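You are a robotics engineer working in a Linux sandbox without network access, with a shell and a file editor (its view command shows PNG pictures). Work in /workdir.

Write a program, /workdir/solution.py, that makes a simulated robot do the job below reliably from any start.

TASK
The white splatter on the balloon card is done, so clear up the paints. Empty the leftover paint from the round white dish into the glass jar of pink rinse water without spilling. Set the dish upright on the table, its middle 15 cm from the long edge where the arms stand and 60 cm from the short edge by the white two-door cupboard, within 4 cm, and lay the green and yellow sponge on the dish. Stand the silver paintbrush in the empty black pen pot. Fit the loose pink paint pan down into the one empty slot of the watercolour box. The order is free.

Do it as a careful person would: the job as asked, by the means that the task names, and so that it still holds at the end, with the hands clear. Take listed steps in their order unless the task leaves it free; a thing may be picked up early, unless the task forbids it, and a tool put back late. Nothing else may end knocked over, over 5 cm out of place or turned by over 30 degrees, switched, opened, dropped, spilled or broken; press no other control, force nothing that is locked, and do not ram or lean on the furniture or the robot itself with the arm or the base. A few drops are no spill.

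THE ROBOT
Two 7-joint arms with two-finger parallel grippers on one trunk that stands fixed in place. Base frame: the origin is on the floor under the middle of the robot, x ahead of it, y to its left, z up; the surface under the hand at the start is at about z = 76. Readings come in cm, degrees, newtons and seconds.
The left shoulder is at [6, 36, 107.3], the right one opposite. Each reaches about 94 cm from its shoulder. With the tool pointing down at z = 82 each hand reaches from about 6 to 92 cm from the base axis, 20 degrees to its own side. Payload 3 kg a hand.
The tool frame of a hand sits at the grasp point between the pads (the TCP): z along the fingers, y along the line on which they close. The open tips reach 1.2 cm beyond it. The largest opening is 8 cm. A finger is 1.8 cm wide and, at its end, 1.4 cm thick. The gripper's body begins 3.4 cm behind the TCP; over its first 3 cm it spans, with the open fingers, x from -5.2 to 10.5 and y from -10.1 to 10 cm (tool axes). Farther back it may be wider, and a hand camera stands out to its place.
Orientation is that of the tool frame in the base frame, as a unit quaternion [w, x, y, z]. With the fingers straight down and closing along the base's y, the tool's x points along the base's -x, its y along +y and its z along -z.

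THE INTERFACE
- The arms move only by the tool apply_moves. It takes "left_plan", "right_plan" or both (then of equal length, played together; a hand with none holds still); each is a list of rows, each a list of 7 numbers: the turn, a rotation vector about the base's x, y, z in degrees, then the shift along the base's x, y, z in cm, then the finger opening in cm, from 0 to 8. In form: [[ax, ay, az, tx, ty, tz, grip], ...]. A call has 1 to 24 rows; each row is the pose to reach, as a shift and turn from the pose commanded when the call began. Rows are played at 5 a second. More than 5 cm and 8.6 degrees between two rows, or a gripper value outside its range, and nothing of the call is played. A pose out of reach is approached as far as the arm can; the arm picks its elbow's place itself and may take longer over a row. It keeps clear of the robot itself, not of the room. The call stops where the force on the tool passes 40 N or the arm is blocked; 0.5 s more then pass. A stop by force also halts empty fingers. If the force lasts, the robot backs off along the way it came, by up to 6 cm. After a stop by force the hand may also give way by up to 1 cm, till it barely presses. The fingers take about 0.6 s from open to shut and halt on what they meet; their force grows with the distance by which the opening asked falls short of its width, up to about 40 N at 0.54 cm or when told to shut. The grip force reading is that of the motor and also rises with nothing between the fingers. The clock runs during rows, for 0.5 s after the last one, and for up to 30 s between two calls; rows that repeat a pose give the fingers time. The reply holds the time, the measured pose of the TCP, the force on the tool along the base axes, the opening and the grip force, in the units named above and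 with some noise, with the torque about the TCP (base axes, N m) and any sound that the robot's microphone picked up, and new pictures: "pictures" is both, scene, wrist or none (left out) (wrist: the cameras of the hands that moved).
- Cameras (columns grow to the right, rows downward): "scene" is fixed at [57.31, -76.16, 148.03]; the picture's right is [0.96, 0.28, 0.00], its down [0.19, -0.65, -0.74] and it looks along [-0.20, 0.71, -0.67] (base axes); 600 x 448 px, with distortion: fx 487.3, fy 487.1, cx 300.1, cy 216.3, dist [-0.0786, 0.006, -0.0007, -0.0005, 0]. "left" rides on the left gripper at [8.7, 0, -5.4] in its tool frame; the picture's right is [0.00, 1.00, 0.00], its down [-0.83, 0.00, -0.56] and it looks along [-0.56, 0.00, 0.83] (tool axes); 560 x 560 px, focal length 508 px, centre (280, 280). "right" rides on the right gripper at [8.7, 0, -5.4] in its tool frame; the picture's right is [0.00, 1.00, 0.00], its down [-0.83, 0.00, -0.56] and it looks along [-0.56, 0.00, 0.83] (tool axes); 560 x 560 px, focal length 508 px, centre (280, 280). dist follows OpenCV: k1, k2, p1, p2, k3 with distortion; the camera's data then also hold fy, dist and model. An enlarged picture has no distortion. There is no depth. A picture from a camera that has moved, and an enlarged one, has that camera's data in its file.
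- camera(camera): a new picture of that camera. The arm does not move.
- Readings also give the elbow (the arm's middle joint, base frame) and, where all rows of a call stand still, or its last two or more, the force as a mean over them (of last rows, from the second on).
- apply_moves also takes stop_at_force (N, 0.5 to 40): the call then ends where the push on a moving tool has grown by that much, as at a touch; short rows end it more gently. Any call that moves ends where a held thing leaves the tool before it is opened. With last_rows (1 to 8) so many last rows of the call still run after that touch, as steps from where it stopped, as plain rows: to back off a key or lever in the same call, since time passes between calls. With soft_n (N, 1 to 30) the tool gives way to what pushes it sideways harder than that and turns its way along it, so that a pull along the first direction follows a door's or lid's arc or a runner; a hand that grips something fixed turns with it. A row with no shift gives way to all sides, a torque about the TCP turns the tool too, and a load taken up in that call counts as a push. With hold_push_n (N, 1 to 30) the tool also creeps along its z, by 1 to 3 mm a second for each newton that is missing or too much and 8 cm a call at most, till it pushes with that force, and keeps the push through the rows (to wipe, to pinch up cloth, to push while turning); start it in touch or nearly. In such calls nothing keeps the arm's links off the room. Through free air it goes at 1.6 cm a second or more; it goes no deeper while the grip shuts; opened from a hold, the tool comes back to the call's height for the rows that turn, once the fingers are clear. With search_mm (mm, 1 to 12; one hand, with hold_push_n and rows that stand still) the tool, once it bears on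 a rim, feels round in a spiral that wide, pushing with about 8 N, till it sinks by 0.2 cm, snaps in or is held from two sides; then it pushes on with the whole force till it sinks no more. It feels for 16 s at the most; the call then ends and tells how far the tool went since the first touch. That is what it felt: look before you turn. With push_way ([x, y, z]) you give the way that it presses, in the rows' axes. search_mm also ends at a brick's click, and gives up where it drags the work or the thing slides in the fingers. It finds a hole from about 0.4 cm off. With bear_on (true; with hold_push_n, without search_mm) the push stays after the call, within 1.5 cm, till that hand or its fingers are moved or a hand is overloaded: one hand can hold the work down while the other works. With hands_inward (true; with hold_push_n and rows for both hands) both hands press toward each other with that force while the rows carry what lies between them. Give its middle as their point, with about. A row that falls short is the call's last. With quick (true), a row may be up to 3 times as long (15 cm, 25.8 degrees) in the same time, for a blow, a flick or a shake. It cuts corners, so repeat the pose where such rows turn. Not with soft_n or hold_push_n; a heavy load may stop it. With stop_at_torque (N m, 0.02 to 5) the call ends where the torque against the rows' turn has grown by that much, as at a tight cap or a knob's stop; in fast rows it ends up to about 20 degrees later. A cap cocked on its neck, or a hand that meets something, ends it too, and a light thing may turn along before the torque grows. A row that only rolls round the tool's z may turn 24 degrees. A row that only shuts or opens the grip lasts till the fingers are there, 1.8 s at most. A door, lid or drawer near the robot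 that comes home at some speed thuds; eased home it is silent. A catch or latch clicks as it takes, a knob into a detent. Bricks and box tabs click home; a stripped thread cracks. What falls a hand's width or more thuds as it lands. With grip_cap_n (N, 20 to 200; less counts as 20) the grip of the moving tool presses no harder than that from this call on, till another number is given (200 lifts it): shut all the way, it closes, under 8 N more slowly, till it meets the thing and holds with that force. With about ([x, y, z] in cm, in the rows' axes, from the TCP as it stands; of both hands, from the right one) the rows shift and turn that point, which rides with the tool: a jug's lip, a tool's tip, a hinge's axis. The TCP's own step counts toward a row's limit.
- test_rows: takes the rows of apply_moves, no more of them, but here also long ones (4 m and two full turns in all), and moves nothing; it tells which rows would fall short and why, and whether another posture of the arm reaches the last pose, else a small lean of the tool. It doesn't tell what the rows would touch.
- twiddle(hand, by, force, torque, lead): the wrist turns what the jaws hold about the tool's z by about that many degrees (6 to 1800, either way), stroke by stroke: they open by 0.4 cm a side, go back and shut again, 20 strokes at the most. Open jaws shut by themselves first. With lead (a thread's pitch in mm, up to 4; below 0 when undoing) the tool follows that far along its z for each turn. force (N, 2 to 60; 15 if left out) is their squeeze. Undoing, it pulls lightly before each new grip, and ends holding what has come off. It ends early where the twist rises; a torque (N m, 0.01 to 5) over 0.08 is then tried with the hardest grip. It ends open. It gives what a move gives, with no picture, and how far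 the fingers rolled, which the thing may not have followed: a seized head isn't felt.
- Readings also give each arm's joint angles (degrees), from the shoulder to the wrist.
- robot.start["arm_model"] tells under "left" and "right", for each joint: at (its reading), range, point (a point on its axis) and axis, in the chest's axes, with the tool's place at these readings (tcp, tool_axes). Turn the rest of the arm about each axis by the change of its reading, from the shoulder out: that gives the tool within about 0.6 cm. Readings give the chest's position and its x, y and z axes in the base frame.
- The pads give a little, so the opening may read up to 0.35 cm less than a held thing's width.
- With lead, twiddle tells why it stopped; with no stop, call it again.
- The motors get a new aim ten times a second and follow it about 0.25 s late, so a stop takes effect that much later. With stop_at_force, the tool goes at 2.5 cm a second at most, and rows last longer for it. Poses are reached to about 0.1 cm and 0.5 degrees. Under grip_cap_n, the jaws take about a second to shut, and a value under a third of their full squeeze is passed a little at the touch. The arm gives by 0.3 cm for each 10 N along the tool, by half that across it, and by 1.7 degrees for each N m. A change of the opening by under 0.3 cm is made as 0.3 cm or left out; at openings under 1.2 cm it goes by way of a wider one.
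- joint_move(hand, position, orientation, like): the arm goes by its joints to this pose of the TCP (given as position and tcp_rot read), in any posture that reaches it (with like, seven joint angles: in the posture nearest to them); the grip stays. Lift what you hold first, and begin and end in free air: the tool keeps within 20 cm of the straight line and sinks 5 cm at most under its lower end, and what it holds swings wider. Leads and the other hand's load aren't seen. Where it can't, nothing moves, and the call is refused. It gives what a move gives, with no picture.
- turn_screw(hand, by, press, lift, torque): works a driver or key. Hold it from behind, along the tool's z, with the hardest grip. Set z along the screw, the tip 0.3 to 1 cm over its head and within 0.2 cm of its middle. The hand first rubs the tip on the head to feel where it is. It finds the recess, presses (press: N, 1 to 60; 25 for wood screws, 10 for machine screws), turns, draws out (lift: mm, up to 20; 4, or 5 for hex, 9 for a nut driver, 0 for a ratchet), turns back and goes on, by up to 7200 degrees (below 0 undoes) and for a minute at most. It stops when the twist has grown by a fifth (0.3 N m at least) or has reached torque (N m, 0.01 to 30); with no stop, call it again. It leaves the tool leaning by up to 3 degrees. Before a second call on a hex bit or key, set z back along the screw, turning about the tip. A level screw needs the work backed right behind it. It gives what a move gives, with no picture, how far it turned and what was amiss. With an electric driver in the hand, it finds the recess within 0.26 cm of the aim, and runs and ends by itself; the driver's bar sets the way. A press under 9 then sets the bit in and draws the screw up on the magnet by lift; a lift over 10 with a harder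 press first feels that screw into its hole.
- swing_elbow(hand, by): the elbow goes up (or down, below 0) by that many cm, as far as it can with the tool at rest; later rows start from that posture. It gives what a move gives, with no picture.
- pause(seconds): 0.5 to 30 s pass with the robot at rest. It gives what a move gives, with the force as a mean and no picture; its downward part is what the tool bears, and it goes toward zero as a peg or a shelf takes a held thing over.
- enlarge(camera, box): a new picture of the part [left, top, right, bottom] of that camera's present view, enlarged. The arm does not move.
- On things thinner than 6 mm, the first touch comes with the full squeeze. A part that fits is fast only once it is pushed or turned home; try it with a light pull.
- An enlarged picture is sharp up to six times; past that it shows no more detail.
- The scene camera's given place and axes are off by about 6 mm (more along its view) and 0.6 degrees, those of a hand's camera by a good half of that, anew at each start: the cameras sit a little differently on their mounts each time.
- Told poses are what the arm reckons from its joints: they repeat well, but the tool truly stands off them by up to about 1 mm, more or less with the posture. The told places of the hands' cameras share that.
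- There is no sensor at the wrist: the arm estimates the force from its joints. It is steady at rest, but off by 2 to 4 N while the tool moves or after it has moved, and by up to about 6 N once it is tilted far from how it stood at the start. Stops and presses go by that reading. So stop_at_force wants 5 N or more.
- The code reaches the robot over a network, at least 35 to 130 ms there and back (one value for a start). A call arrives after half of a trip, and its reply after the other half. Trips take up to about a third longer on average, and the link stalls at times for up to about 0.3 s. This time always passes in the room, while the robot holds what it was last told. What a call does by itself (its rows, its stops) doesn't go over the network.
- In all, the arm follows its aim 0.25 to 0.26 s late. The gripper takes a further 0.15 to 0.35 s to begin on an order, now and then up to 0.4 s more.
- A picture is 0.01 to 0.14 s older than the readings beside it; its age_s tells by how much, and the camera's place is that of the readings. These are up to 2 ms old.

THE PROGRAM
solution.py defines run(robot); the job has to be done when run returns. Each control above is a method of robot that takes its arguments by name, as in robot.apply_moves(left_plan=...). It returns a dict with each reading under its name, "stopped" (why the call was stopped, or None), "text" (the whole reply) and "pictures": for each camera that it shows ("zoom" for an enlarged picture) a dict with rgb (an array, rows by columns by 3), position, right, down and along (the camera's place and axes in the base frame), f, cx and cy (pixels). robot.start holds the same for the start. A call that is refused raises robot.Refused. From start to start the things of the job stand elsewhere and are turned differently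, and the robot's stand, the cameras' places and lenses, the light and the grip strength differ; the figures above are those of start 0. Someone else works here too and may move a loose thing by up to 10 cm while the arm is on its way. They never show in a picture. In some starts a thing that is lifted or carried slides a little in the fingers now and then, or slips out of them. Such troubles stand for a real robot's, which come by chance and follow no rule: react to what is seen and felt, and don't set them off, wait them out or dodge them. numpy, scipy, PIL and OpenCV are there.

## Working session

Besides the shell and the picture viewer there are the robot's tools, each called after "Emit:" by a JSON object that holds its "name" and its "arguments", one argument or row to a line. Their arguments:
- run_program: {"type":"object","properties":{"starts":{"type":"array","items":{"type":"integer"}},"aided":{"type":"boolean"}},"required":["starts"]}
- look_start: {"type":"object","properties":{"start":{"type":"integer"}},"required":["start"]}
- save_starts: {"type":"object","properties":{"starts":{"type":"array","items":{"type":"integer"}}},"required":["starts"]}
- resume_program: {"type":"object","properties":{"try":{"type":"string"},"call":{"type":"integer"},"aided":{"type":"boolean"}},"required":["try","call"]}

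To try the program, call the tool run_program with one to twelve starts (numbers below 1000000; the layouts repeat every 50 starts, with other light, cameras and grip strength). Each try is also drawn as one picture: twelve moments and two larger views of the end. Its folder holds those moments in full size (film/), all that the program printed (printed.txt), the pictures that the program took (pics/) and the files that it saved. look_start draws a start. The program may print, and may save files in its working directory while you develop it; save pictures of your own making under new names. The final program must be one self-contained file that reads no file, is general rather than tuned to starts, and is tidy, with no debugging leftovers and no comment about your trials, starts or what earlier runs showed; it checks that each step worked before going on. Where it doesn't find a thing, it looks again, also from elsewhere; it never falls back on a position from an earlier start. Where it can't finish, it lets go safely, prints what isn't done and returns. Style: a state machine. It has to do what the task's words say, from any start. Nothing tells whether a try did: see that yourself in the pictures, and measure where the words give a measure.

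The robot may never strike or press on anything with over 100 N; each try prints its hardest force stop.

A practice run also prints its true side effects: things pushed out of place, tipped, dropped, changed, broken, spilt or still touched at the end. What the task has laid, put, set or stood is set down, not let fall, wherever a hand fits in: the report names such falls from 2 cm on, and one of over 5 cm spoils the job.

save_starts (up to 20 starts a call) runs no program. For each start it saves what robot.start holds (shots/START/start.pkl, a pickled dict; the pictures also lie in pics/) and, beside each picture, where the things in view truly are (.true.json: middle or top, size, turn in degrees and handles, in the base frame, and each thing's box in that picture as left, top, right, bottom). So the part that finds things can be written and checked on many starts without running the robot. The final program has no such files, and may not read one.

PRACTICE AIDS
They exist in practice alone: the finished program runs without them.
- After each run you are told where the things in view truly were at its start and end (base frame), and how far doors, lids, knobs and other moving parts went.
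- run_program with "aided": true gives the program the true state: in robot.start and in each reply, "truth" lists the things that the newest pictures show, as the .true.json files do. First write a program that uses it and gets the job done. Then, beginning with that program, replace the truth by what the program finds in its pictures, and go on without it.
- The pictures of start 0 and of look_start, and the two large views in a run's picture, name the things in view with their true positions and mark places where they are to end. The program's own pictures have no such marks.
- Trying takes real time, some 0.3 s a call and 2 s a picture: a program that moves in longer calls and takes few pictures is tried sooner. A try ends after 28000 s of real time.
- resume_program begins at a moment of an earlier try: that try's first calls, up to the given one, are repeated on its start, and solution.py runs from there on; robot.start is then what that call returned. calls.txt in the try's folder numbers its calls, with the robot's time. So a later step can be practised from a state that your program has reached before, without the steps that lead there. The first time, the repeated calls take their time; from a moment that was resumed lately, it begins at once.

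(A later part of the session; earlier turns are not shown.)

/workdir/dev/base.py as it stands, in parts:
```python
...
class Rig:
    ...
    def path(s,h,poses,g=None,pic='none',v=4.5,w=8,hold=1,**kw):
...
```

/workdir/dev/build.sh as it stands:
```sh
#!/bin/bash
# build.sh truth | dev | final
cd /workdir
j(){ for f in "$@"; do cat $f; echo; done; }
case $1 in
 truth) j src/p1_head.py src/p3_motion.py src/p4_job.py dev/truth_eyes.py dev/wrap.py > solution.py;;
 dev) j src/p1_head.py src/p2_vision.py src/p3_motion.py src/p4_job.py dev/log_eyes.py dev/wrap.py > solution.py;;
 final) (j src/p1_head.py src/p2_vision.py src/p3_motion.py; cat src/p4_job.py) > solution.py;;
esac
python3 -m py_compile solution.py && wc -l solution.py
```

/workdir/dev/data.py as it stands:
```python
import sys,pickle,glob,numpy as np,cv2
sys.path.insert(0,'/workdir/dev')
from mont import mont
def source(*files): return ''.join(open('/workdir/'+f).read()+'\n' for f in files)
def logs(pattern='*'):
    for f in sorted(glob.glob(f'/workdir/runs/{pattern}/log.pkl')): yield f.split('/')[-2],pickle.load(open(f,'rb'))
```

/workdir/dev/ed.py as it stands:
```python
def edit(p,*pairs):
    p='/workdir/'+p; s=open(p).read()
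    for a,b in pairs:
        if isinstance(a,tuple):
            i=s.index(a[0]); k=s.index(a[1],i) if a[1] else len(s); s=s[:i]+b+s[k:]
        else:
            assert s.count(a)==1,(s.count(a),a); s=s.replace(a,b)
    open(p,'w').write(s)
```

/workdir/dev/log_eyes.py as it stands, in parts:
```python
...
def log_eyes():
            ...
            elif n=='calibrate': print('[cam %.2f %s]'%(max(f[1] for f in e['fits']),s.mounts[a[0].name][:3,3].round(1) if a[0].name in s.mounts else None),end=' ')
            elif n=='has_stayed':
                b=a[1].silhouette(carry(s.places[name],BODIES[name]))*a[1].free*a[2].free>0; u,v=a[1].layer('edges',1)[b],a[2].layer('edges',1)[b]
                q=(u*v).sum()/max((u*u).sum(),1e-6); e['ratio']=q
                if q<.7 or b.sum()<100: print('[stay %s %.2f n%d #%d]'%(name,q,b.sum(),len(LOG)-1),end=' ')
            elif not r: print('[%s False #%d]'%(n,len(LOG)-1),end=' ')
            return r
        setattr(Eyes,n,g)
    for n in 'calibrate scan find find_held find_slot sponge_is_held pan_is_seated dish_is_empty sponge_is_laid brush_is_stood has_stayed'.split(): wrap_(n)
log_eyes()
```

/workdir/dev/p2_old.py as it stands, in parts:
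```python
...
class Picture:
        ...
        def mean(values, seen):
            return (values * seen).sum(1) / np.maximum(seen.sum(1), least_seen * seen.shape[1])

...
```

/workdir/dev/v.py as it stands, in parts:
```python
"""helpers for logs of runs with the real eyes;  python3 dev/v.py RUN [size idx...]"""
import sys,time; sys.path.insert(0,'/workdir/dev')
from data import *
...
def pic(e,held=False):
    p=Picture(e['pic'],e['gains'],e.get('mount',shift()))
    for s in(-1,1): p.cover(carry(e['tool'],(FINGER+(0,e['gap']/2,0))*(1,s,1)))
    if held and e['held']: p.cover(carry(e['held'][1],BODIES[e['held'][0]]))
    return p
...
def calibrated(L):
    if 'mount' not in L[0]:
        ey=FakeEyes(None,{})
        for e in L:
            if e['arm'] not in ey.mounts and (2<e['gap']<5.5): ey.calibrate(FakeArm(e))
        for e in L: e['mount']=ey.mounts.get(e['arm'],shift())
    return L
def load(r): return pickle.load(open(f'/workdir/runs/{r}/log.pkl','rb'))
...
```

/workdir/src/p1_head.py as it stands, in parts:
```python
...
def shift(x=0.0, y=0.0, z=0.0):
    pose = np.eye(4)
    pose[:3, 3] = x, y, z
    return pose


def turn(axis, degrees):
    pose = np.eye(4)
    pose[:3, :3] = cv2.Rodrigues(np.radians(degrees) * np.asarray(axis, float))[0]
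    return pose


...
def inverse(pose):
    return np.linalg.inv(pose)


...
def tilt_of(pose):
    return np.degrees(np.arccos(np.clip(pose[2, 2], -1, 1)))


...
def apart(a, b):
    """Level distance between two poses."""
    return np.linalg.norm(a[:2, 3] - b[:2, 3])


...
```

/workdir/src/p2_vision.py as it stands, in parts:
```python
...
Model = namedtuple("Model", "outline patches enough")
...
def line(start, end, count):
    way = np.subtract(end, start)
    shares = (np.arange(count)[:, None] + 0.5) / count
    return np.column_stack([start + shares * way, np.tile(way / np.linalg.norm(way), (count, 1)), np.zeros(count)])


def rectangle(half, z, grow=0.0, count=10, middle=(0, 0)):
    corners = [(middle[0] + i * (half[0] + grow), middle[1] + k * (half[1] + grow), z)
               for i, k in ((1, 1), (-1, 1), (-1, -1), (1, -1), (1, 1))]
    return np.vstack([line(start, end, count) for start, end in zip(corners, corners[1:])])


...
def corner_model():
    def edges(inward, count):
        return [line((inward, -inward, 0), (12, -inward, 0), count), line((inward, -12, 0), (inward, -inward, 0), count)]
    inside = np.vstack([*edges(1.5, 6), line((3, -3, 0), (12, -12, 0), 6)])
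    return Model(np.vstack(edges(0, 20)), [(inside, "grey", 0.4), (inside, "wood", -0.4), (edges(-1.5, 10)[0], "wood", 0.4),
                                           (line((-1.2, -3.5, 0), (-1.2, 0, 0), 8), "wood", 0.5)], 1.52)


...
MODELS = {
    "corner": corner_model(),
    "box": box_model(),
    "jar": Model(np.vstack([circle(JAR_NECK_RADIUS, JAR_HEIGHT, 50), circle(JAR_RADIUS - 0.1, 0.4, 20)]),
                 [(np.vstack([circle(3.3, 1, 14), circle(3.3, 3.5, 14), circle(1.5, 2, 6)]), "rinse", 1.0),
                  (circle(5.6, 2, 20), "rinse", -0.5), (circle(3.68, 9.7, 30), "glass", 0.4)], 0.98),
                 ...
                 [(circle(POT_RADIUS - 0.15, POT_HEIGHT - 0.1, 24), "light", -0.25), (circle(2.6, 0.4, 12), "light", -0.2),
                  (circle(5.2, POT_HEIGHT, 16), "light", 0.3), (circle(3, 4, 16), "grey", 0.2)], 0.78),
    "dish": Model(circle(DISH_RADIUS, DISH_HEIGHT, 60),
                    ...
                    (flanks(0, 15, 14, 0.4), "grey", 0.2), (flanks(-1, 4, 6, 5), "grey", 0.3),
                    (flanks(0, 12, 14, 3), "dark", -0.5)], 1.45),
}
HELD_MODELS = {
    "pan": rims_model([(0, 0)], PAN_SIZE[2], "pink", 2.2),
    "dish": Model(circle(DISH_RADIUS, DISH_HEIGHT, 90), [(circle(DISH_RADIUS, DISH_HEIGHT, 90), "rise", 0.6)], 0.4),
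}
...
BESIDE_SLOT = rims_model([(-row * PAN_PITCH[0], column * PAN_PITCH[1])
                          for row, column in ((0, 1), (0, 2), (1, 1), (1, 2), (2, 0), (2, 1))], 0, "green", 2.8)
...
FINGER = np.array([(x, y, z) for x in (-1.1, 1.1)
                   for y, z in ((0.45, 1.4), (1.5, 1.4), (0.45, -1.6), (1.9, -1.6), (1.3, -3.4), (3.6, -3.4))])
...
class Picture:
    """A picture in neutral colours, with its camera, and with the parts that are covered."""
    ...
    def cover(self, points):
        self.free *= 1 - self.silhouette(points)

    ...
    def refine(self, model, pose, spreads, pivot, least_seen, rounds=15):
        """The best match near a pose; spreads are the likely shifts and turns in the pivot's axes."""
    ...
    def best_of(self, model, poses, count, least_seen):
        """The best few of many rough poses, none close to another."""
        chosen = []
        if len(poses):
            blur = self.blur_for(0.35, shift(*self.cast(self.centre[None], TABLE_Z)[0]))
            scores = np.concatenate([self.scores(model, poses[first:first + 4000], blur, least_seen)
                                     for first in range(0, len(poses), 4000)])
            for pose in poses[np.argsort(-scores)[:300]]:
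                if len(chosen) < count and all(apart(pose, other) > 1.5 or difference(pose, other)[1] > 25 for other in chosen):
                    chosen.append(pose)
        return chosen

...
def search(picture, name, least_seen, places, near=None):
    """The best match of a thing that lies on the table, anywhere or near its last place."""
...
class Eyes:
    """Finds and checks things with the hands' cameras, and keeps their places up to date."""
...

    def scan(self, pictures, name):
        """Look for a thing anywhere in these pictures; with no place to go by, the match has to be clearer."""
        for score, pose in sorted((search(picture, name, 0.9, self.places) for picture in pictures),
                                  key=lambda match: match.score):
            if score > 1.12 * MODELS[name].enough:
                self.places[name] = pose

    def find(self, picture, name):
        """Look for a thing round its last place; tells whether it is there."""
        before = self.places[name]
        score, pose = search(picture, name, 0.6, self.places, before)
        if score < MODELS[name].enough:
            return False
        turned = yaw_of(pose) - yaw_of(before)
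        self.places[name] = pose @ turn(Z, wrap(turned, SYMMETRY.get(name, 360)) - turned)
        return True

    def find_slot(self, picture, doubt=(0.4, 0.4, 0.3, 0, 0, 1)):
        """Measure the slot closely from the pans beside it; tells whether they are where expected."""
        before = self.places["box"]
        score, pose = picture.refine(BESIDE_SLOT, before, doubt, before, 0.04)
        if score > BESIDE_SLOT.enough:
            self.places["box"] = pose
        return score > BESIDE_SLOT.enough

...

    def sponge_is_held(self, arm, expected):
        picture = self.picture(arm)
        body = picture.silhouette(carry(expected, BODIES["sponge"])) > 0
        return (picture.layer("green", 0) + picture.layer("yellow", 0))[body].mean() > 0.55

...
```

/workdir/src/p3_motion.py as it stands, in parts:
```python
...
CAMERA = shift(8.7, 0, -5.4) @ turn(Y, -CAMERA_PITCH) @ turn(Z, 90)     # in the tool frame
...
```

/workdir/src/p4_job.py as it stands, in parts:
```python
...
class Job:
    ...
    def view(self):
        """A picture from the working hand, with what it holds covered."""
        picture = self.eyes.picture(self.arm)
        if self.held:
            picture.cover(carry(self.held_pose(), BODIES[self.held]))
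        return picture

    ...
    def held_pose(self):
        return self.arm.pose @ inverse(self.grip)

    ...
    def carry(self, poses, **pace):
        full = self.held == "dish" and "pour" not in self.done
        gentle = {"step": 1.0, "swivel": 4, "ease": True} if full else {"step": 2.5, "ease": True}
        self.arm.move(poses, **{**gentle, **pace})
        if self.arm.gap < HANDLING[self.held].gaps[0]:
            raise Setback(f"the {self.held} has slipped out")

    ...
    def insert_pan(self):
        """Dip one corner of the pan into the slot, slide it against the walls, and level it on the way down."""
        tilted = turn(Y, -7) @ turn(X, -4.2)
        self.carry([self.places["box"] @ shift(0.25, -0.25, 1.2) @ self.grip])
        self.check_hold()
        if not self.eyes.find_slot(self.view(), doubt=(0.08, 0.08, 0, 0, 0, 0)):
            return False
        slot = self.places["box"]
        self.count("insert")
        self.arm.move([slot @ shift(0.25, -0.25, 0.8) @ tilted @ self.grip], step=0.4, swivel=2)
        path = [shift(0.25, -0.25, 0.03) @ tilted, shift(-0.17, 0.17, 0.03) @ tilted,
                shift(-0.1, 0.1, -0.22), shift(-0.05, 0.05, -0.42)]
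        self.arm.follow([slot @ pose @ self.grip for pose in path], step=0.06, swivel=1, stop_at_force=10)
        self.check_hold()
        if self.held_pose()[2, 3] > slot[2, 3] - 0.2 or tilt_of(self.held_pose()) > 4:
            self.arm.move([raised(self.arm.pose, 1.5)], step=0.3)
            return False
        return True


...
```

```bash
cd /workdir && export OMP_NUM_THREADS=1 OPENBLAS_NUM_THREADS=1 && cat > dev/t1.py <<'E'
from v import *
base=HELD_MODELS['pan']
def variant(hx,hy,outer):
    rims=rectangle((hx,hy),1.1,0,16); out=rims[::4]
    if outer: out=np.vstack([out,line((1.65,-2.5,0),(1.65,2.5,0),outer)])
    return Model(out,[(rims,'rise',-2.0),base.patches[1]],2)
V={'base':(base,15),'r40':(base,40),'hx1.49':(variant(1.49,2.59,0),30),'hx1.46':(variant(1.46,2.59,0),30),'outer':(variant(1.52,2.59,12),30)}
res={k:[] for k in V}
for r,L in list(logs('0[12][90]*')):
    calibrated(L)
    for i in (7,8,11):
        e=L[i]
        if e['mode']!='find_held': continue
        exp=e['tool']@inverse(L[7]['tool'])@L[7]['held'][1]; p=pic(e)
        for k,(m,n) in V.items():
            s,pose=p.refine(m,exp,(.35,.3,.35,0,4,0),e['tool'],.7,n); d=inverse(exp)@pose
            res[k].append((i,s,np.degrees(np.arcsin(d[0,2])),*d[:3,3]))
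for k,v in res.items():
    v=np.array(v); print(k,'score %.2f'%v[:,1].mean())
    for i in(7,8,11): w=v[v[:,0]==i]; print('  ',i,np.round(w[:,2],1),'xyz',w[:,3:].mean(0),w[:,3:].std(0))
E
python3 dev/t1.py
```

```text
base score 3.17
   7 [ 0.4  1.   0.8 -0.1 -0.1  0.8  0.3  0.9  1.   1.2  2.3  1.9] xyz [-0.03  0.   -0.01] [0.23 0.02 0.06]
   8 [ 0.4  0.3  0.2  1.4  0.1  2.7  0.3  0.8 -0.9 -0.2 -0.6] xyz [ 0.05 -0.01 -0.01] [0.19 0.06 0.04]
   11 [-0.  -2.7 -0.2  0.5 -4.3  3.4 -1.9  0.6  0.8 -0.4 -3.6] xyz [ 0.05 -0.01 -0.  ] [0.24 0.05 0.06]
r40 score 3.17
   7 [ 0.4  1.   0.8 -0.2  0.2  0.8  0.3  0.9  0.7  1.2  2.1  1.6] xyz [-0.03  0.   -0.01] [0.23 0.02 0.06]
   8 [ 0.4  0.3  0.1  1.3  0.1  2.9  0.3  0.9 -1.  -0.2 -0.6] xyz [ 0.05 -0.01 -0.01] [0.19 0.06 0.04]
   11 [-0.  -2.7 -0.2  0.6 -4.3  3.5 -1.6  0.6  0.8 -0.5 -3.6] xyz [ 0.05 -0.01 -0.01] [0.24 0.05 0.06]
hx1.49 score 3.15
   7 [2.3 2.7 2.7 1.7 1.8 3.4 2.2 2.9 2.5 3.6 3.7 4.1] xyz [-0.05  0.01 -0.  ] [0.23 0.02 0.06]
   8 [ 2.2  1.7  2.4  2.9 -0.9  3.3  1.7  2.2  1.1  1.5  1.1] xyz [ 0.03 -0.01 -0.01] [0.2  0.06 0.04]
   11 [ 1.5 -0.8  1.1 -1.9 -2.6  1.2 -0.1  2.3 -2.4  1.2 -2. ] xyz [ 0.06 -0.02 -0.  ] [0.23 0.05 0.07]
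hx1.46 score 3.11
   7 [4.2 4.2 4.4 4.  4.6 5.1 4.4 4.5 4.8 5.9 5.5 6.1] xyz [-0.08  0.01  0.01] [0.23 0.02 0.06]
   8 [4.  3.1 4.  4.5 0.8 4.6 3.6 4.  2.3 3.7 3.2] xyz [ 0.01 -0.01 -0.01] [0.2  0.06 0.05]
   11 [ 3.   0.7  3.1  0.1 -0.9  3.4  1.2  4.7  0.3  2.9 -0.1] xyz [ 0.04 -0.01 -0.  ] [0.23 0.05 0.07]
outer score 3.08
   7 [ 0.5  1.   0.6 -0.1 -0.1 -0.1  0.3  0.5  0.9  0.2  0.8  0.7] xyz [-0.01  0.01 -0.  ] [0.21 0.02 0.06]
   8 [ 0.5  0.4 -0.5  1.9  0.8  3.1  0.1  0.7  0.3  0.2 -0.3] xyz [ 0.03 -0.01 -0.02] [0.2  0.06 0.05]
   11 [ 0.   0.5  3.1  0.7 -4.5  3.5 -0.7  0.8  0.8 -0.4 -0.2] xyz [ 0.02 -0.01 -0.01] [0.22 0.05 0.06]
```

```bash
cd /workdir && export OMP_NUM_THREADS=1 OPENBLAS_NUM_THREADS=1 && cat > dev/t1.py <<'E'
from v import *
base=HELD_MODELS['pan']; R=turn(Z,-30)[:3,:3]
for r,L in list(logs('0[12][90]*')):
    calibrated(L); out=[]
    for i in (7,8,11):
        e=L[i]
        if e['mode']!='find_held': continue
        exp=e['tool']@inverse(L[7]['tool'])@L[7]['held'][1]; p=pic(e)
        a=p.refine(base,exp,(.35,.3,.35,0,4,0),e['tool'],.7); b=p.refine(base,exp,(.35,.3,.35,0,0,0),e['tool'],.7)
        c=[p.refine(base,exp@shift(z=.8)@turn(Y,t)@shift(z=-.8),(.35,.3,.35,0,0,0),e['tool'],.7).score for t in(-8,8)]
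        out.append('%.2f %s (%.2f %.2f)'%(a.score-b.score,(inverse(exp)@b.pose)[:3,3],a.score-c[0],a.score-c[1]))
    print(r,' | '.join(out))
E
python3 dev/t1.py
```

```text
019_start11 0.02 [-0.02 -0.03  0.02] (0.68 0.22) | 0.01 [-0.02 -0.05  0.  ] (0.68 0.21)
019_start3 0.05 [ 0.25 -0.01  0.09] (0.57 0.46) | 0.00 [ 0.21 -0.04  0.1 ] (0.41 0.60) | -0.00 [ 0.27 -0.05  0.04] (0.52 0.63)
019_start5 0.02 [0.19 0.01 0.04] (0.70 0.49) | -0.00 [ 0.21 -0.03  0.02] (0.39 0.56) | 0.09 [0.19 0.01 0.03] (0.42 0.47)
019_start9 -0.00 [ 0.14 -0.03 -0.01] (0.76 0.37) | 0.02 [ 0.2   0.01 -0.07] (0.58 0.65) | -0.00 [ 0.24 -0.01 -0.13] (0.53 0.51)
020_start0 -0.00 [ 0.19  0.01 -0.06] (0.50 0.26) | -0.00 [0.27 0.02 0.01] (0.53 0.28) | 0.00 [ 0.3   0.02 -0.  ] (0.45 0.24)
020_start1 0.01 [-0.37 -0.    0.11] (0.70 0.47) | 0.38 [-0.41 -0.04  0.08] (0.28 0.65)
020_start11 0.00 [ 0.11 -0.   -0.02] (0.69 0.53) | -0.04 [ 0.14 -0.07 -0.06] (0.58 0.42) | -0.10 [ 0.12 -0.08 -0.11] (0.51 0.40)
020_start2 0.03 [0.21 0.   0.03] (0.78 0.66) | 0.00 [ 0.19 -0.11 -0.02] (0.55 0.62) | 0.06 [ 0.18 -0.05 -0.01] (0.47 0.69)
020_start4 0.03 [0.05 0.   0.03] (0.66 0.69) | 0.01 [ 0.12  0.08 -0.01] (0.51 0.55) | 0.03 [0.1  0.04 0.04] (0.39 0.49)
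020_start6 0.03 [-0.37 -0.    0.02] (0.61 0.31) | -0.01 [-0.43  0.02 -0.06] (0.50 0.48) | 0.03 [-0.44  0.03  0.  ] (0.27 0.31)
020_start7 0.06 [-0.23  0.04 -0.12] (0.60 0.40) | -0.00 [-0.07  0.08 -0.01] (0.45 0.87) | 0.01 [-0.06  0.06 -0.03] (0.41 0.54)
020_start8 0.07 [-0.23  0.05 -0.09] (0.58 0.41) | 0.02 [-0.13 -0.07  0.02] (0.56 0.61) | 0.17 [-0.17 -0.08  0.04] (0.42 0.33)
```

```bash
cd /workdir && export OMP_NUM_THREADS=1 OPENBLAS_NUM_THREADS=1 && cat > /tmp/e.py <<'E'
import sys; sys.path.insert(0,'/workdir/dev')
from ed import edit
edit('src/p2_vision.py',
(('    def find_slot','    def sponge_is_held'),'''    def find_slot(self, picture):
        """Measure the slot closely from the pans beside it; tells whether they are where expected."""
        before = self.places["box"]
        score, pose = picture.refine(BESIDE_SLOT, before, (0.4, 0.4, 0.15, 0, 0, 1), before, 0.15)
        if score > BESIDE_SLOT.enough:
            self.places["box"] = pose
        return score > BESIDE_SLOT.enough

    def slot_has_stayed(self, picture):
        """Whether the little that shows beside the held pan is still where the slot was measured."""
        slot = self.places["box"]
        score, pose = picture.refine(BESIDE_SLOT, slot, (0.08, 0.08, 0, 0, 0, 0), slot, 0.04)
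        return score > 0.65 * BESIDE_SLOT.enough and apart(pose, slot) < 0.3

    def find_held(self, arm, name, expected):
        """The pose of the thing in the fingers, turned only if that fits clearly better; else the expected one."""
        picture, model = self.picture(arm), HELD_MODELS[name]
        least_seen, rocking = {"pan": (0.7, 0), "dish": (0.3, 1.5)}[name]
        slid, turned = (picture.refine(model, expected, (0.35, 0.3, 0.35, *turns), arm.pose, least_seen)
                        for turns in ((0, 0, 0), (rocking, 4, rocking)))
        score, pose = turned if turned.score > 1.07 * slid.score else slid
        return pose if score > model.enough else expected

'''),
('score > 1.12 * MODELS','score > 1.2 * MODELS'),
('"wood", 0.5)], 1.52)','"wood", 0.5)], 1.42)'),
('"grey", 0.2)], 0.78)','"grey", 0.2)], 0.75)'),
('"dark", -0.5)], 1.45)','"dark", -0.5)], 1.33)'))
edit('src/p4_job.py',
('self.eyes.find_slot(self.view(), doubt=(0.08, 0.08, 0, 0, 0, 0))','self.eyes.slot_has_stayed(self.view())'),
('tilt_of(self.held_pose()) > 4','tilt_of(self.held_pose()) > 5'))
edit('dev/log_eyes.py',("find_slot sponge_is_held","find_slot slot_has_stayed sponge_is_held"))
E
python3 /tmp/e.py; bash dev/build.sh dev
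```

```text
1656 solution.py
```

Emit:
{"name": "run_program", "arguments": {
  "starts": [0,10,12,13,14,15,16,17,18,19],
  "aided": true
}}

```text
start 0: the program ran to its end; ended at 370 s after 207 calls; force stops 0; side effects: none; picture: runs/021_start0/film.png
truly, at the start (base frame, cm): rose paint pan middle [29.1, -35.0, 76.6], turned 38.0 degrees; slot of the rose pan in the watercolour box top [73.6, -10.0, 76.8], turned -60.0 degrees; mixing dish middle [22.2, -9.5, 77.4], turned 9.0 degrees; rinsing jar middle [37.2, 32.7, 81.0], turned 161.0 degrees; craft table top [62.0, -25.0, 76.0], turned -90.0 degrees; round paintbrush middle [62.6, -25.1, 77.7], turned 90.0 degrees; pen pot top [36.5, 11.5, 76.4], turned -89.0 degrees; sponge middle [23.8, -22.3, 77.6]; pen pot middle [36.5, 11.5, 80.9], turned -89.0 degrees; cobalt paint pan middle [55.4, 4.9, 77.3], turned -60.0 degrees; ochre paint pan middle [51.7, 2.8, 77.3], turned -60.0 degrees; olive paint pan middle [59.0, 7.0, 77.3], turned -60.0 degrees; crimson paint pan middle [62.7, 9.1, 77.3], turned -60.0 degrees; violet paint pan middle [58.1, 0.1, 77.4], turned -60.0 degrees; rust paint pan middle [54.4, -2.0, 77.4], turned -60.0 degrees; pine paint pan middle [61.7, 2.2, 77.4], turned -60.0 degrees
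truly, at the end (base frame, cm): rose paint pan middle [73.4, -10.0, 77.4], turned -61.0 degrees; slot of the rose pan in the watercolour box top [73.4, -10.0, 76.8], turned -60.0 degrees; mixing dish middle [33.3, 0.0, 77.4], turned -16.0 degrees; rinsing jar middle [37.2, 32.7, 81.0], turned 161.0 degrees; craft table top [62.0, -25.0, 76.0], turned -90.0 degrees; round paintbrush middle [35.3, 13.4, 85.2], turned 122.0 degrees; pen pot top [36.7, 11.2, 76.4], turned -89.0 degrees; sponge middle [33.1, 0.2, 80.4]
truly, parts that move: water mister trigger turns from 0 (shut) to 20 (open) degrees: -0 at the start, -0 to -0 on the way, -0 at the end; stamp press lid turns from 0 (shut) to 178 (open) degrees: -0.2 at the start, -0.2 to -0.2 on the way, -0.2 at the end
[cam 1.18 [ 0.3  0.  -0.5]] [cam 1.04 [ 0.3 -0.2  1.1]] @27:take_pan @42:fit_pan [rel [-0.12  0.04 -0.03]] @60:take_dish @77:pour @101:set_dish @116:take_sponge    stop @124 apply_moves stopped in row 2 (left hand): the held thing left the tool; the commanded pose is now the 
@128:lay_sponge @144:take_brush @164:stand_brush [stay pot 0.69 n4061 #48] @180:inspect @201:park calls 207 wall 597 cpu 48

start 10: the program ran to its end; ended at 360 s after 191 calls; force stops 0; side effects: none; picture: runs/021_start10/film.png
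truly, at the start (base frame, cm): rose paint pan middle [40.1, 9.1, 76.6], turned 109.0 degrees; slot of the rose pan in the watercolour box top [73.6, 0.0, 76.8], turned -60.0 degrees; mixing dish middle [26.4, 4.8, 77.4], turned 166.0 degrees; rinsing jar middle [32.1, 35.1, 81.0], turned 167.0 degrees; craft table top [62.0, -15.0, 76.0], turned -90.0 degrees; round paintbrush middle [62.6, -15.2, 77.7], turned 90.0 degrees; sponge middle [25.6, -12.7, 77.6]; pen pot middle [43.9, 29.2, 80.9], turned -113.0 degrees
truly, at the end (base frame, cm): rose paint pan middle [73.5, 0.0, 77.4], turned 119.0 degrees; slot of the rose pan in the watercolour box top [73.4, -0.1, 76.8], turned -61.0 degrees; mixing dish middle [33.2, 9.8, 77.4], turned 125.0 degrees; rinsing jar middle [32.1, 35.1, 81.0], turned 167.0 degrees; craft table top [62.0, -15.0, 76.0], turned -90.0 degrees; round paintbrush middle [43.6, 31.8, 85.3], turned 98.0 degrees; pen pot top [43.9, 29.2, 76.4], turned -113.0 degrees; sponge middle [33.0, 9.7, 80.4]; happy birthday stamp middle [52.5, -62.0, 77.4], turned -86.0 degrees
truly, parts that move: water mister trigger turns from 0 (shut) to 20 (open) degrees: -0 at the start, -0 to -0 on the way, -0 at the end
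[cam 1.12 [-0.2  0.1 -0.5]] [cam 1.08 [-0.1  0.1  0.4]] @28:take_pan @40:fit_pan [rel [ 0.   -0.07 -0.09]] @56:take_dish @74:pour @97:set_dish @111:take_sponge @122:lay_sponge @138:take_brush @150:stand_brush @166:inspect @185:park calls 191 wall 651 cpu 49

start 12: the program ran to its end; ended at 368 s after 196 calls; force stops 0; side effects: none; picture: runs/021_start12/film.png
truly, at the start (base frame, cm): rose paint pan middle [51.5, -28.5, 76.6], turned 2.0 degrees; slot of the rose pan in the watercolour box top [73.6, 0.0, 76.8], turned -60.0 degrees; mixing dish middle [25.1, 2.2, 77.4], turned -21.0 degrees; rinsing jar middle [22.7, 23.7, 81.0], turned -37.0 degrees; craft table top [62.0, -15.0, 76.0], turned -90.0 degrees; round paintbrush middle [62.6, -15.2, 77.7], turned 90.0 degrees; pen pot top [51.7, 31.7, 76.4], turned 161.0 degrees; sponge middle [32.7, -19.3, 77.6]; pen pot middle [51.7, 31.7, 80.9], turned 161.0 degrees; cobalt paint pan middle [55.4, 14.9, 77.3], turned -60.0 degrees; ochre paint pan middle [51.7, 12.8, 77.3], turned -60.0 degrees; olive paint pan middle [59.0, 17.0, 77.3], turned -60.0 degrees; balloon card middle [59.6, -13.8, 76.0], turned -90.0 degrees; berry ink pad lid middle [78.8, -24.5, 77.3], turned -95.0 degrees; crimson paint pan middle [62.7, 19.0, 77.3], turned -60.0 degrees; berry ink pad middle [78.8, -24.5, 76.8], turned -95.0 degrees
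truly, at the end (base frame, cm): rose paint pan middle [73.5, 0.0, 77.4], turned 120.0 degrees; slot of the rose pan in the watercolour box top [73.5, 0.0, 76.8], turned -60.0 degrees; mixing dish middle [33.2, 9.4, 77.4], turned -55.0 degrees; rinsing jar middle [22.7, 23.7, 81.0], turned -37.0 degrees; craft table top [62.0, -15.0, 76.0], turned -90.0 degrees; round paintbrush middle [51.3, 34.2, 85.2], turned 100.0 degrees; pen pot top [51.7, 31.6, 76.4], turned 161.0 degrees; sponge middle [33.1, 9.4, 80.4]
[cam 1.11 [-0.   0.2  0.2]] [cam 1.13 [-0.1 -0.2 -0.4]] @27:take_pan @39:fit_pan [rel [ 0.05 -0.06 -0.03]] @56:take_dish @69:pour @92:set_dish @107:take_sponge @126:lay_sponge @143:take_brush @155:stand_brush @171:inspect @190:park calls 196 wall 694 cpu 50

start 13: the program ran to its end; ended at 360 s after 199 calls; force stops 0; side effects: none; picture: runs/021_start13/film.png
truly, at the start (base frame, cm): rose paint pan middle [52.6, -21.4, 76.6], turned 12.0 degrees; slot of the rose pan in the watercolour box top [78.6, -5.0, 76.8], turned -60.0 degrees; mixing dish middle [36.3, 1.1, 77.4], turned -64.0 degrees; rinsing jar middle [34.5, 19.7, 81.0], turned -48.0 degrees; craft table top [67.0, -20.0, 76.0], turned -90.0 degrees; round paintbrush middle [67.6, -20.2, 77.7], turned 90.0 degrees; sponge middle [27.0, -13.7, 77.6]; crimson paint pan middle [67.7, 14.0, 77.3], turned -60.0 degrees; balloon card middle [64.6, -18.8, 76.0], turned -90.0 degrees; olive paint pan middle [64.0, 12.0, 77.3], turned -60.0 degrees; white paint pan middle [67.6, -11.3, 77.4], turned -60.0 degrees
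truly, at the end (base frame, cm): rose paint pan middle [78.5, -4.9, 77.4], turned 120.0 degrees; slot of the rose pan in the watercolour box top [78.5, -5.0, 76.8], turned -60.0 degrees; mixing dish middle [38.3, 4.8, 77.4], turned -85.0 degrees; rinsing jar middle [34.5, 19.7, 81.0], turned -48.0 degrees; craft table top [67.0, -20.0, 76.0], turned -90.0 degrees; round paintbrush middle [38.1, 36.9, 85.3], turned 119.0 degrees; pen pot top [39.3, 34.5, 76.4], turned 87.0 degrees; sponge middle [38.4, 4.8, 80.4]
[cam 1.19 [ 0.  -0.1 -0. ]] [cam 1.09 [-0.   0.1 -0.9]] @27:take_pan @39:fit_pan [rel [ 0.03  0.02 -0.03]] @56:take_dish @74:pour @96:set_dish @110:take_sponge @121:lay_sponge @137:take_brush @158:stand_brush [stay pot 0.57 n6840 #48] @174:inspect @195:park calls 199 wall 613 cpu 50

start 14: the program ran to its end; ended at 357 s after 184 calls; force stops 0; side effects: none; picture: runs/021_start14/film.png
truly, at the start (base frame, cm): rose paint pan middle [27.0, -23.8, 76.6], turned 105.0 degrees; slot of the rose pan in the watercolour box top [78.6, 0.0, 76.8], turned -60.0 degrees; mixing dish middle [35.0, 0.0, 77.4], turned -90.0 degrees; rinsing jar middle [27.7, 21.4, 81.0], turned 159.0 degrees; craft table top [67.0, -15.0, 76.0], turned -90.0 degrees; round paintbrush middle [67.6, -15.2, 77.7], turned 90.0 degrees; pen pot top [68.0, 31.7, 76.4], turned -144.0 degrees; sponge middle [36.4, -14.6, 77.6]; pen pot middle [68.0, 31.7, 80.9], turned -144.0 degrees; crimson paint pan middle [67.7, 19.0, 77.3], turned -60.0 degrees; olive paint pan middle [64.0, 17.0, 77.3], turned -60.0 degrees; cobalt paint pan middle [60.4, 14.9, 77.3], turned -60.0 degrees; ochre paint pan middle [56.7, 12.8, 77.3], turned -60.0 degrees; orange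 paint pan middle [70.4, 14.3, 77.3], turned -60.0 degrees; pine paint pan middle [66.7, 12.2, 77.4], turned -60.0 degrees; violet paint pan middle [63.1, 10.1, 77.4], turned -60.0 degrees
truly, at the end (base frame, cm): rose paint pan middle [78.4, 0.1, 77.4], turned -60.0 degrees; slot of the rose pan in the watercolour box top [78.4, 0.0, 76.8], turned -60.0 degrees; mixing dish middle [38.7, 9.9, 77.4], turned -93.0 degrees; rinsing jar middle [27.7, 21.4, 81.0], turned 159.0 degrees; craft table top [67.0, -15.0, 76.0], turned -90.0 degrees; round paintbrush middle [67.7, 34.3, 85.3], turned 98.0 degrees; pen pot top [68.0, 31.7, 76.4], turned -144.0 degrees; sponge middle [38.4, 9.7, 80.4]
[cam 1.06 [ 0.4 -0.2 -0.6]] [cam 1.11 [-0.1  0.2  0.3]] @28:take_pan @46:fit_pan [rel [-0.04  0.08  0.01]] @63:take_dish @75:pour @98:set_dish @112:take_sponge @123:lay_sponge @139:take_brush @151:stand_brush @167:inspect @180:park calls 184 wall 651 cpu 50

start 15: the program ran to its end; ended at 397 s after 199 calls; force stops 0; side effects: none; picture: runs/021_start15/film.png
truly, at the start (base frame, cm): rose paint pan middle [54.1, -35.4, 76.6], turned 16.0 degrees; slot of the rose pan in the watercolour box top [78.6, -10.0, 76.8], turned -60.0 degrees; mixing dish middle [39.2, -18.3, 77.4], turned -34.0 degrees; rinsing jar middle [44.6, 23.5, 81.0], turned -111.0 degrees; craft table top [67.0, -25.0, 76.0], turned -90.0 degrees; round paintbrush middle [67.6, -25.1, 77.7], turned 90.0 degrees; pen pot top [69.6, 20.1, 76.4], turned 143.0 degrees; sponge middle [40.4, -32.6, 77.6]; pen pot middle [69.6, 20.1, 80.9], turned 143.0 degrees
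truly, at the end (base frame, cm): rose paint pan middle [78.3, -9.9, 77.4], turned 119.0 degrees; slot of the rose pan in the watercolour box top [78.4, -10.0, 76.8], turned -61.0 degrees; mixing dish middle [38.1, 0.2, 77.4], turned -29.0 degrees; rinsing jar middle [44.6, 23.5, 81.0], turned -111.0 degrees; craft table top [67.0, -25.0, 76.0], turned -90.0 degrees; round paintbrush middle [69.8, 22.7, 85.3], turned 82.0 degrees; pen pot top [69.6, 20.1, 76.4], turned 143.0 degrees; sponge middle [37.8, 0.3, 80.4]
truly, parts that move: water mister trigger turns from 0 (shut) to 20 (open) degrees: -0 at the start, -0 to -0 on the way, -0 at the end
[cam 1.16 [-0.  -0.3  0.1]] [cam 1.15 [ 0.3 -0.1  0.6]] @27:take_pan @39:fit_pan [rel [-0.11  0.02  0.01]] @56:take_dish @74:pour @98:set_dish @112:take_sponge @124:lay_sponge @141:take_brush @161:stand_brush @177:inspect @195:park calls 199 wall 660 cpu 49

start 16: the program ran to its end; ended at 361 s after 202 calls; force stops 0; side effects: none; picture: runs/021_start16/film.png
truly, at the start (base frame, cm): rose paint pan middle [38.2, -32.7, 76.6], turned -120.0 degrees; slot of the rose pan in the watercolour box top [78.6, -10.0, 76.8], turned -60.0 degrees; mixing dish middle [29.0, -9.3, 77.4], turned 119.0 degrees; rinsing jar middle [29.0, 32.6, 81.0], turned 168.0 degrees; craft table top [67.0, -25.0, 76.0], turned -90.0 degrees; round paintbrush middle [67.6, -25.1, 77.7], turned 90.0 degrees; pen pot top [37.5, 19.7, 76.4], turned 106.0 degrees; sponge middle [28.6, -24.7, 77.6]; crimson paint pan middle [67.7, 9.1, 77.3], turned -60.0 degrees; olive paint pan middle [64.0, 7.0, 77.3], turned -60.0 degrees; cobalt paint pan middle [60.4, 4.9, 77.3], turned -60.0 degrees; orange paint pan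 middle [70.4, 4.3, 77.3], turned -60.0 degrees; clean water jar middle [85.0, 25.0, 80.2], turned -90.0 degrees; pine paint pan middle [66.7, 2.2, 77.4], turned -60.0 degrees; ochre paint pan middle [56.7, 2.8, 77.3], turned -60.0 degrees; large wash brush middle [81.2, 46.6, 86.3], turned -74.0 degrees
truly, at the end (base frame, cm): rose paint pan middle [78.6, -10.0, 77.4], turned 119.0 degrees; slot of the rose pan in the watercolour box top [78.5, -10.0, 76.8], turned -60.0 degrees; mixing dish middle [37.8, -0.2, 77.4], turned 41.0 degrees; rinsing jar middle [29.0, 32.6, 81.0], turned 168.0 degrees; craft table top [67.0, -25.0, 76.0], turned -90.0 degrees; round paintbrush middle [36.9, 22.0, 85.3], turned 100.0 degrees; pen pot top [37.5, 19.4, 76.4], turned 106.0 degrees; sponge middle [37.6, 0.0, 80.4]
[cam 1.19 [-0.4  0.2  0. ]] [cam 1.08 [ 0.   0.4 -0.4]] @27:take_pan @40:fit_pan [rel [ 0.02 -0.04  0.04]] @58:take_dish @71:pour @95:set_dish @111:take_sponge @129:lay_sponge @145:take_brush @166:stand_brush @182:inspect @199:park calls 202 wall 586 cpu 48

start 17: the program ran to its end; ended at 374 s after 193 calls; force stops 0; side effects: none; picture: runs/021_start17/film.png
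truly, at the start (base frame, cm): rose paint pan middle [50.1, -25.5, 76.6], turned 106.0 degrees; slot of the rose pan in the watercolour box top [78.6, -10.0, 76.8], turned -60.0 degrees; mixing dish middle [45.6, -2.8, 77.4], turned -19.0 degrees; rinsing jar middle [43.7, 13.8, 81.0], turned 2.0 degrees; craft table top [67.0, -25.0, 76.0], turned -90.0 degrees; round paintbrush middle [67.6, -25.1, 77.7], turned 90.0 degrees; pen pot top [33.2, 23.8, 76.4], turned -99.0 degrees; sponge middle [39.4, -19.3, 77.6]; balloon card middle [64.6, -23.8, 76.0], turned -90.0 degrees; crimson paint pan middle [67.7, 9.1, 77.3], turned -60.0 degrees; olive paint pan middle [64.0, 7.0, 77.3], turned -60.0 degrees; cobalt paint pan middle [60.4, 4.9, 77.3], turned -60.0 degrees; white paint pan middle [67.6, -16.3, 77.4], turned -60.0 degrees; orange paint pan middle [70.4, 4.3, 77.3], turned -60.0 degrees; ochre paint pan middle [56.7, 2.8, 77.3], turned -60.0 degrees; pine paint pan middle [66.7, 2.2, 77.4], turned -60.0 degrees
truly, at the end (base frame, cm): rose paint pan middle [78.5, -9.9, 77.4], turned 120.0 degrees; slot of the rose pan in the watercolour box top [78.6, -10.0, 76.8], turned -60.0 degrees; mixing dish middle [37.9, -0.1, 77.4], turned -12.0 degrees; rinsing jar middle [43.7, 13.8, 81.0], turned 2.0 degrees; craft table top [67.0, -25.0, 76.0], turned -90.0 degrees; round paintbrush middle [31.9, 26.1, 85.3], turned 120.0 degrees; pen pot top [33.2, 23.8, 76.4], turned -99.0 degrees; sponge middle [37.8, 0.0, 80.4]
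[cam 1.19 [0.  0.3 0.5]] [cam 1.12 [-0.  -0.3 -0.1]] @27:take_pan @41:fit_pan [rel [-0.03  0.02  0.05]] @57:take_dish @75:pour @98:set_dish @112:take_sponge @123:lay_sponge @139:take_brush @158:stand_brush @174:inspect @189:park calls 193 wall 659 cpu 50

start 18: the program did not end by itself; ended at 42 s after 27 calls; force stops 0; side effects: none; picture: runs/021_start18/film.png
truly, at the start (base frame, cm): rose paint pan middle [38.8, -1.0, 76.6], turned 102.0 degrees; slot of the rose pan in the watercolour box top [73.6, 0.0, 76.8], turned -60.0 degrees; mixing dish middle [30.7, -3.1, 77.4], turned -92.0 degrees; rinsing jar middle [29.8, 22.5, 81.0], turned -50.0 degrees; craft table top [62.0, -15.0, 76.0], turned -90.0 degrees; round paintbrush middle [62.6, -15.2, 77.7], turned 90.0 degrees; pen pot top [36.0, 34.9, 76.4], turned 13.0 degrees; sponge middle [29.1, -16.5, 77.6]; white paint pan middle [62.6, -6.3, 77.4], turned -60.0 degrees; balloon card middle [59.6, -13.8, 76.0], turned -90.0 degrees; purple paint pan middle [66.2, -4.2, 77.4], turned -60.0 degrees; black paint pan middle [59.8, -1.5, 77.4], turned -60.0 degrees; sky blue paint pan middle [69.9, -2.1, 77.4], turned -60.0 degrees; cobalt paint pan middle [55.4, 14.9, 77.3], turned -60.0 degrees; indigo paint pan middle [63.5, 0.6, 77.4], turned -60.0 degrees; ochre paint pan middle [51.7, 12.8, 77.3], turned -60.0 degrees
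truly, at the end (base frame, cm): rose paint pan middle [38.8, -1.0, 76.6], turned 102.0 degrees; slot of the rose pan in the watercolour box top [73.6, 0.0, 76.8], turned -60.0 degrees; mixing dish middle [30.7, -3.1, 77.4], turned -92.0 degrees; rinsing jar middle [29.8, 22.5, 81.0], turned -50.0 degrees; craft table top [62.0, -15.0, 76.0], turned -90.0 degrees; round paintbrush middle [62.6, -15.2, 77.7], turned 90.0 degrees; pen pot top [36.0, 34.9, 76.4], turned 13.0 degrees; sponge middle [29.1, -16.5, 77.6]; white paint pan middle [62.6, -6.3, 77.4], turned -60.0 degrees; balloon card middle [59.6, -13.8, 76.0], turned -90.0 degrees; purple paint pan middle [66.2, -4.2, 77.4], turned -60.0 degrees; black paint pan middle [59.8, -1.5, 77.4], turned -60.0 degrees; sky blue paint pan middle [69.9, -2.1, 77.4], turned -60.0 degrees; indigo paint pan middle [63.5, 0.6, 77.4], turned -60.0 degrees; black ink pad lid middle [79.0, -14.0, 77.3], turned -86.0 degrees; mint paint pan middle [67.2, 2.7, 77.4], turned -60.0 degrees
truly, parts that move: water mister trigger turns from 0 (shut) to 20 (open) degrees: -0 at the start, -0 to -0 on the way, -0 at the end
[cam 1.13 [0.2 0.  0.3]] [cam 1.09 [ 0.4  0.2 -0.1]]

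start 19: the program ran to its end; ended at 377 s after 204 calls; force stops 0; side effects: none; picture: runs/021_start19/film.png
truly, at the start (base frame, cm): rose paint pan middle [33.0, -28.9, 76.6], turned -162.0 degrees; slot of the rose pan in the watercolour box top [73.6, -5.0, 76.8], turned -60.0 degrees; mixing dish middle [24.8, -0.7, 77.4], turned 113.0 degrees; rinsing jar middle [46.4, 24.7, 81.0], turned -97.0 degrees; craft table top [62.0, -20.0, 76.0], turned -90.0 degrees; round paintbrush middle [62.6, -20.2, 77.7], turned 90.0 degrees; pen pot top [31.5, 31.2, 76.4], turned 112.0 degrees; sponge middle [30.2, -13.9, 77.6]; balloon card middle [59.6, -18.8, 76.0], turned -90.0 degrees; white paint pan middle [62.6, -11.3, 77.4], turned -60.0 degrees; olive paint pan middle [59.0, 12.0, 77.3], turned -60.0 degrees; crimson paint pan middle [62.7, 14.0, 77.3], turned -60.0 degrees; cobalt paint pan middle [55.4, 9.9, 77.3], turned -60.0 degrees; black paint pan middle [59.8, -6.5, 77.4], turned -60.0 degrees; ochre paint pan middle [51.7, 7.8, 77.3], turned -60.0 degrees; pine paint pan middle [61.7, 7.2, 77.4], turned -60.0 degrees
truly, at the end (base frame, cm): rose paint pan middle [73.4, -5.0, 77.4], turned -61.0 degrees; slot of the rose pan in the watercolour box top [73.4, -5.1, 76.8], turned -61.0 degrees; mixing dish middle [33.2, 4.4, 77.4], turned 133.0 degrees; rinsing jar middle [46.4, 24.7, 81.0], turned -97.0 degrees; craft table top [62.0, -20.0, 76.0], turned -90.0 degrees; round paintbrush middle [29.0, 31.8, 85.3], turned 162.0 degrees; pen pot top [31.5, 31.2, 76.4], turned 112.0 degrees; sponge middle [33.1, 4.2, 80.4]; happy birthday stamp middle [52.5, -67.0, 77.4], turned -86.0 degrees
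truly, parts that move: water mister trigger turns from 0 (shut) to 20 (open) degrees: -0 at the start, -0 to -0 on the way, -0 at the end
[cam 1.14 [0.2 0.  0.4]] [cam 1.09 [0.1 0.6 0.4]] @27:take_pan    stop @45 apply_moves stopped in row 7 (left hand): the held thing left the tool; the commanded pose is now the 
pan: the left arm was stopped: stopped in row 7 (left hand): the held thing left the tool; the commanded pose is now the measured one
@45:recover @49:take_pan @65:fit_pan [rel [-0.18  0.   -0.06]] @82:take_dish @95:pour @118:set_dish @132:take_sponge @143:lay_sponge @159:take_brush @171:stand_brush @187:inspect @199:park calls 204 wall 658 cpu 52
```

```bash
cd /workdir && ls -la runs/021_start18 runs/021_start18/pics | head -40; cat runs/021_start18/printed.txt; tail -3 runs/021_start18/calls.txt; free -m; cat /sys/fs/cgroup/memory.max /sys/fs/cgroup/memory.peak /sys/fs/cgroup/memory.events 2>/dev/null; df -h /workdir | tail -1; du -sh runs; dmesg 2>/dev/null | tail -3
```

```text
runs/021_start18:
total 1220
drwxr-xr-x  4 agent agent    4096 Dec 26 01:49 .
drwxr-xr-x 53 agent agent    4096 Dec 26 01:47 ..
-rw-r--r--  1 agent agent     530 Jan  1  1970 calls.txt
drwxr-xr-x  2 agent agent    4096 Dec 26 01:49 film
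-rw-r--r--  1 agent agent 1136663 Jan  1  1970 film.png
drwxr-xr-x  2 agent agent    4096 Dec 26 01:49 pics
-rw-r--r--  1 agent agent      53 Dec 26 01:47 printed.txt
-rw-r--r--  1 agent agent   84117 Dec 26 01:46 solution.py

runs/021_start18/pics:
total 4380
drwxr-xr-x 2 agent agent   4096 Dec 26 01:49 .
drwxr-xr-x 4 agent agent   4096 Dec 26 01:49 ..
-rw-r--r-- 1 agent agent    193 Jan  1  1970 000_left.json
-rw-r--r-- 1 agent agent 429313 Jan  1  1970 000_left.png
-rw-r--r-- 1 agent agent    192 Jan  1  1970 000_right.json
-rw-r--r-- 1 agent agent 501573 Jan  1  1970 000_right.png
-rw-r--r-- 1 agent agent    273 Jan  1  1970 000_scene.json
-rw-r--r-- 1 agent agent 391245 Jan  1  1970 000_scene.png
-rw-r--r-- 1 agent agent    187 Jan  1  1970 008_left.json
-rw-r--r-- 1 agent agent 400672 Jan  1  1970 008_left.png
-rw-r--r-- 1 agent agent    186 Jan  1  1970 010_left.json
-rw-r--r-- 1 agent agent 397513 Jan  1  1970 010_left.png
-rw-r--r-- 1 agent agent    187 Jan  1  1970 014_left.json
-rw-r--r-- 1 agent agent 420284 Jan  1  1970 014_left.png
-rw-r--r-- 1 agent agent    193 Jan  1  1970 017_left.json
-rw-r--r-- 1 agent agent 443491 Jan  1  1970 017_left.png
-rw-r--r-- 1 agent agent    196 Jan  1  1970 026_right.json
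-rw-r--r-- 1 agent agent 470912 Jan  1  1970 026_right.png
-rw-r--r-- 1 agent agent    196 Jan  1  1970 028_right.json
-rw-r--r-- 1 agent agent 467222 Jan  1  1970 028_right.png
-rw-r--r-- 1 agent agent    192 Jan  1  1970 034_right.json
-rw-r--r-- 1 agent agent 493468 Jan  1  1970 034_right.png
[cam 1.13 [0.2 0.  0.3]] [cam 1.09 [ 0.4  0.2 -0.1]] 25 39.4 s joint_move
26 42.1 s joint_move
27 42.2 s camera
               total        used        free      shared  buff/cache   available
Mem:            3984         353        3165          13         693        3630
Swap:              0           0           0
/dev/vda        252G  4.9G   77G   6% /
3.3G	runs
```

```bash
cd /workdir && export OMP_NUM_THREADS=1 OPENBLAS_NUM_THREADS=1 && cat > dev/t1.py <<'E'
from v import *
import json,resource
rss=lambda: resource.getrusage(resource.RUSAGE_SELF).ru_maxrss//1024
print('base',rss())
P=[]
for n in '010_left 014_left 017_left 028_right 034_right'.split():
    s=json.load(open(f'/workdir/runs/021_start18/pics/{n}.json')); s['rgb']=cv2.imread(f'/workdir/runs/021_start18/pics/{n}.png')[...,::-1]
    p=Picture(s,np.ones(3),shift()); tool=p.camera@inverse(CAMERA)
    for sd in(-1,1): p.cover(carry(tool,(FINGER+(0,4,0))*(1,sd,1)))
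    P.append(p)
ey=Eyes(None,{})
for n in MODELS:
    t=time.time(); ey.scan(P,n); print(n,n in ey.places and ey.places[n][:3,3],'rss',rss(),'%.1fs'%(time.time()-t),'layers',sum(v.nbytes for p in P for v in p.layers.values())>>20)
E
python3 dev/t1.py
```

```text
base 95
corner [17.55 69.81 76.  ] rss 234 1.7s layers 83
box [73.71 -0.37 77.95] rss 354 1.9s layers 200
jar [29.39 22.42 76.  ] rss 396 1.8s layers 248
pot [35.79 34.45 76.  ] rss 430 1.8s layers 272
dish [30.3  -3.51 76.  ] rss 465 2.4s layers 308
sponge [ 28.67 -16.72  76.  ] rss 465 0.9s layers 318
pan [38.55 -1.49 76.  ] rss 486 0.8s layers 337
brush [ 63.12 -25.36  76.2 ] rss 508 4.8s layers 337
```

```bash
cd /workdir && export OMP_NUM_THREADS=1 OPENBLAS_NUM_THREADS=1 && cat > /tmp/e.py <<'E'
import sys; sys.path.insert(0,'/workdir/dev')
from ed import edit
edit('src/p2_vision.py',
(('    def scan','    def find('),'''    def scan(self, pictures, name):
        """Look for a thing anywhere in these pictures; with no place to go by, the match has to be clearer."""
        best = 1.2 * MODELS[name].enough
        for picture in pictures:
            score, pose = search(picture, name, 0.9, self.places)
            picture.layers.clear()
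            if score > best:
                best, self.places[name] = score, pose

'''),
('first + 4000]','first + 2000]'),('len(poses), 4000)','len(poses), 2000)'))
E
python3 /tmp/e.py; python3 dev/t1.py; rm -rf runs/00* runs/01[0-1]* runs/*/pics; du -sh runs
```

```text
base 95
corner [17.55 69.81 76.  ] rss 164 1.8s layers 0
box [73.71 -0.37 77.95] rss 178 2.3s layers 0
jar [29.39 22.42 76.  ] rss 178 2.3s layers 0
pot [35.79 34.45 76.  ] rss 178 2.3s layers 0
dish [30.3  -3.51 76.  ] rss 178 2.9s layers 0
sponge [ 28.67 -16.72  76.  ] rss 178 1.4s layers 0
pan [38.55 -1.49 76.  ] rss 178 1.4s layers 0
brush [ 63.12 -25.36  76.2 ] rss 178 5.7s layers 0
2.3G	runs
```

```bash
cd /workdir && bash dev/build.sh dev
```

```text
1658 solution.py
```

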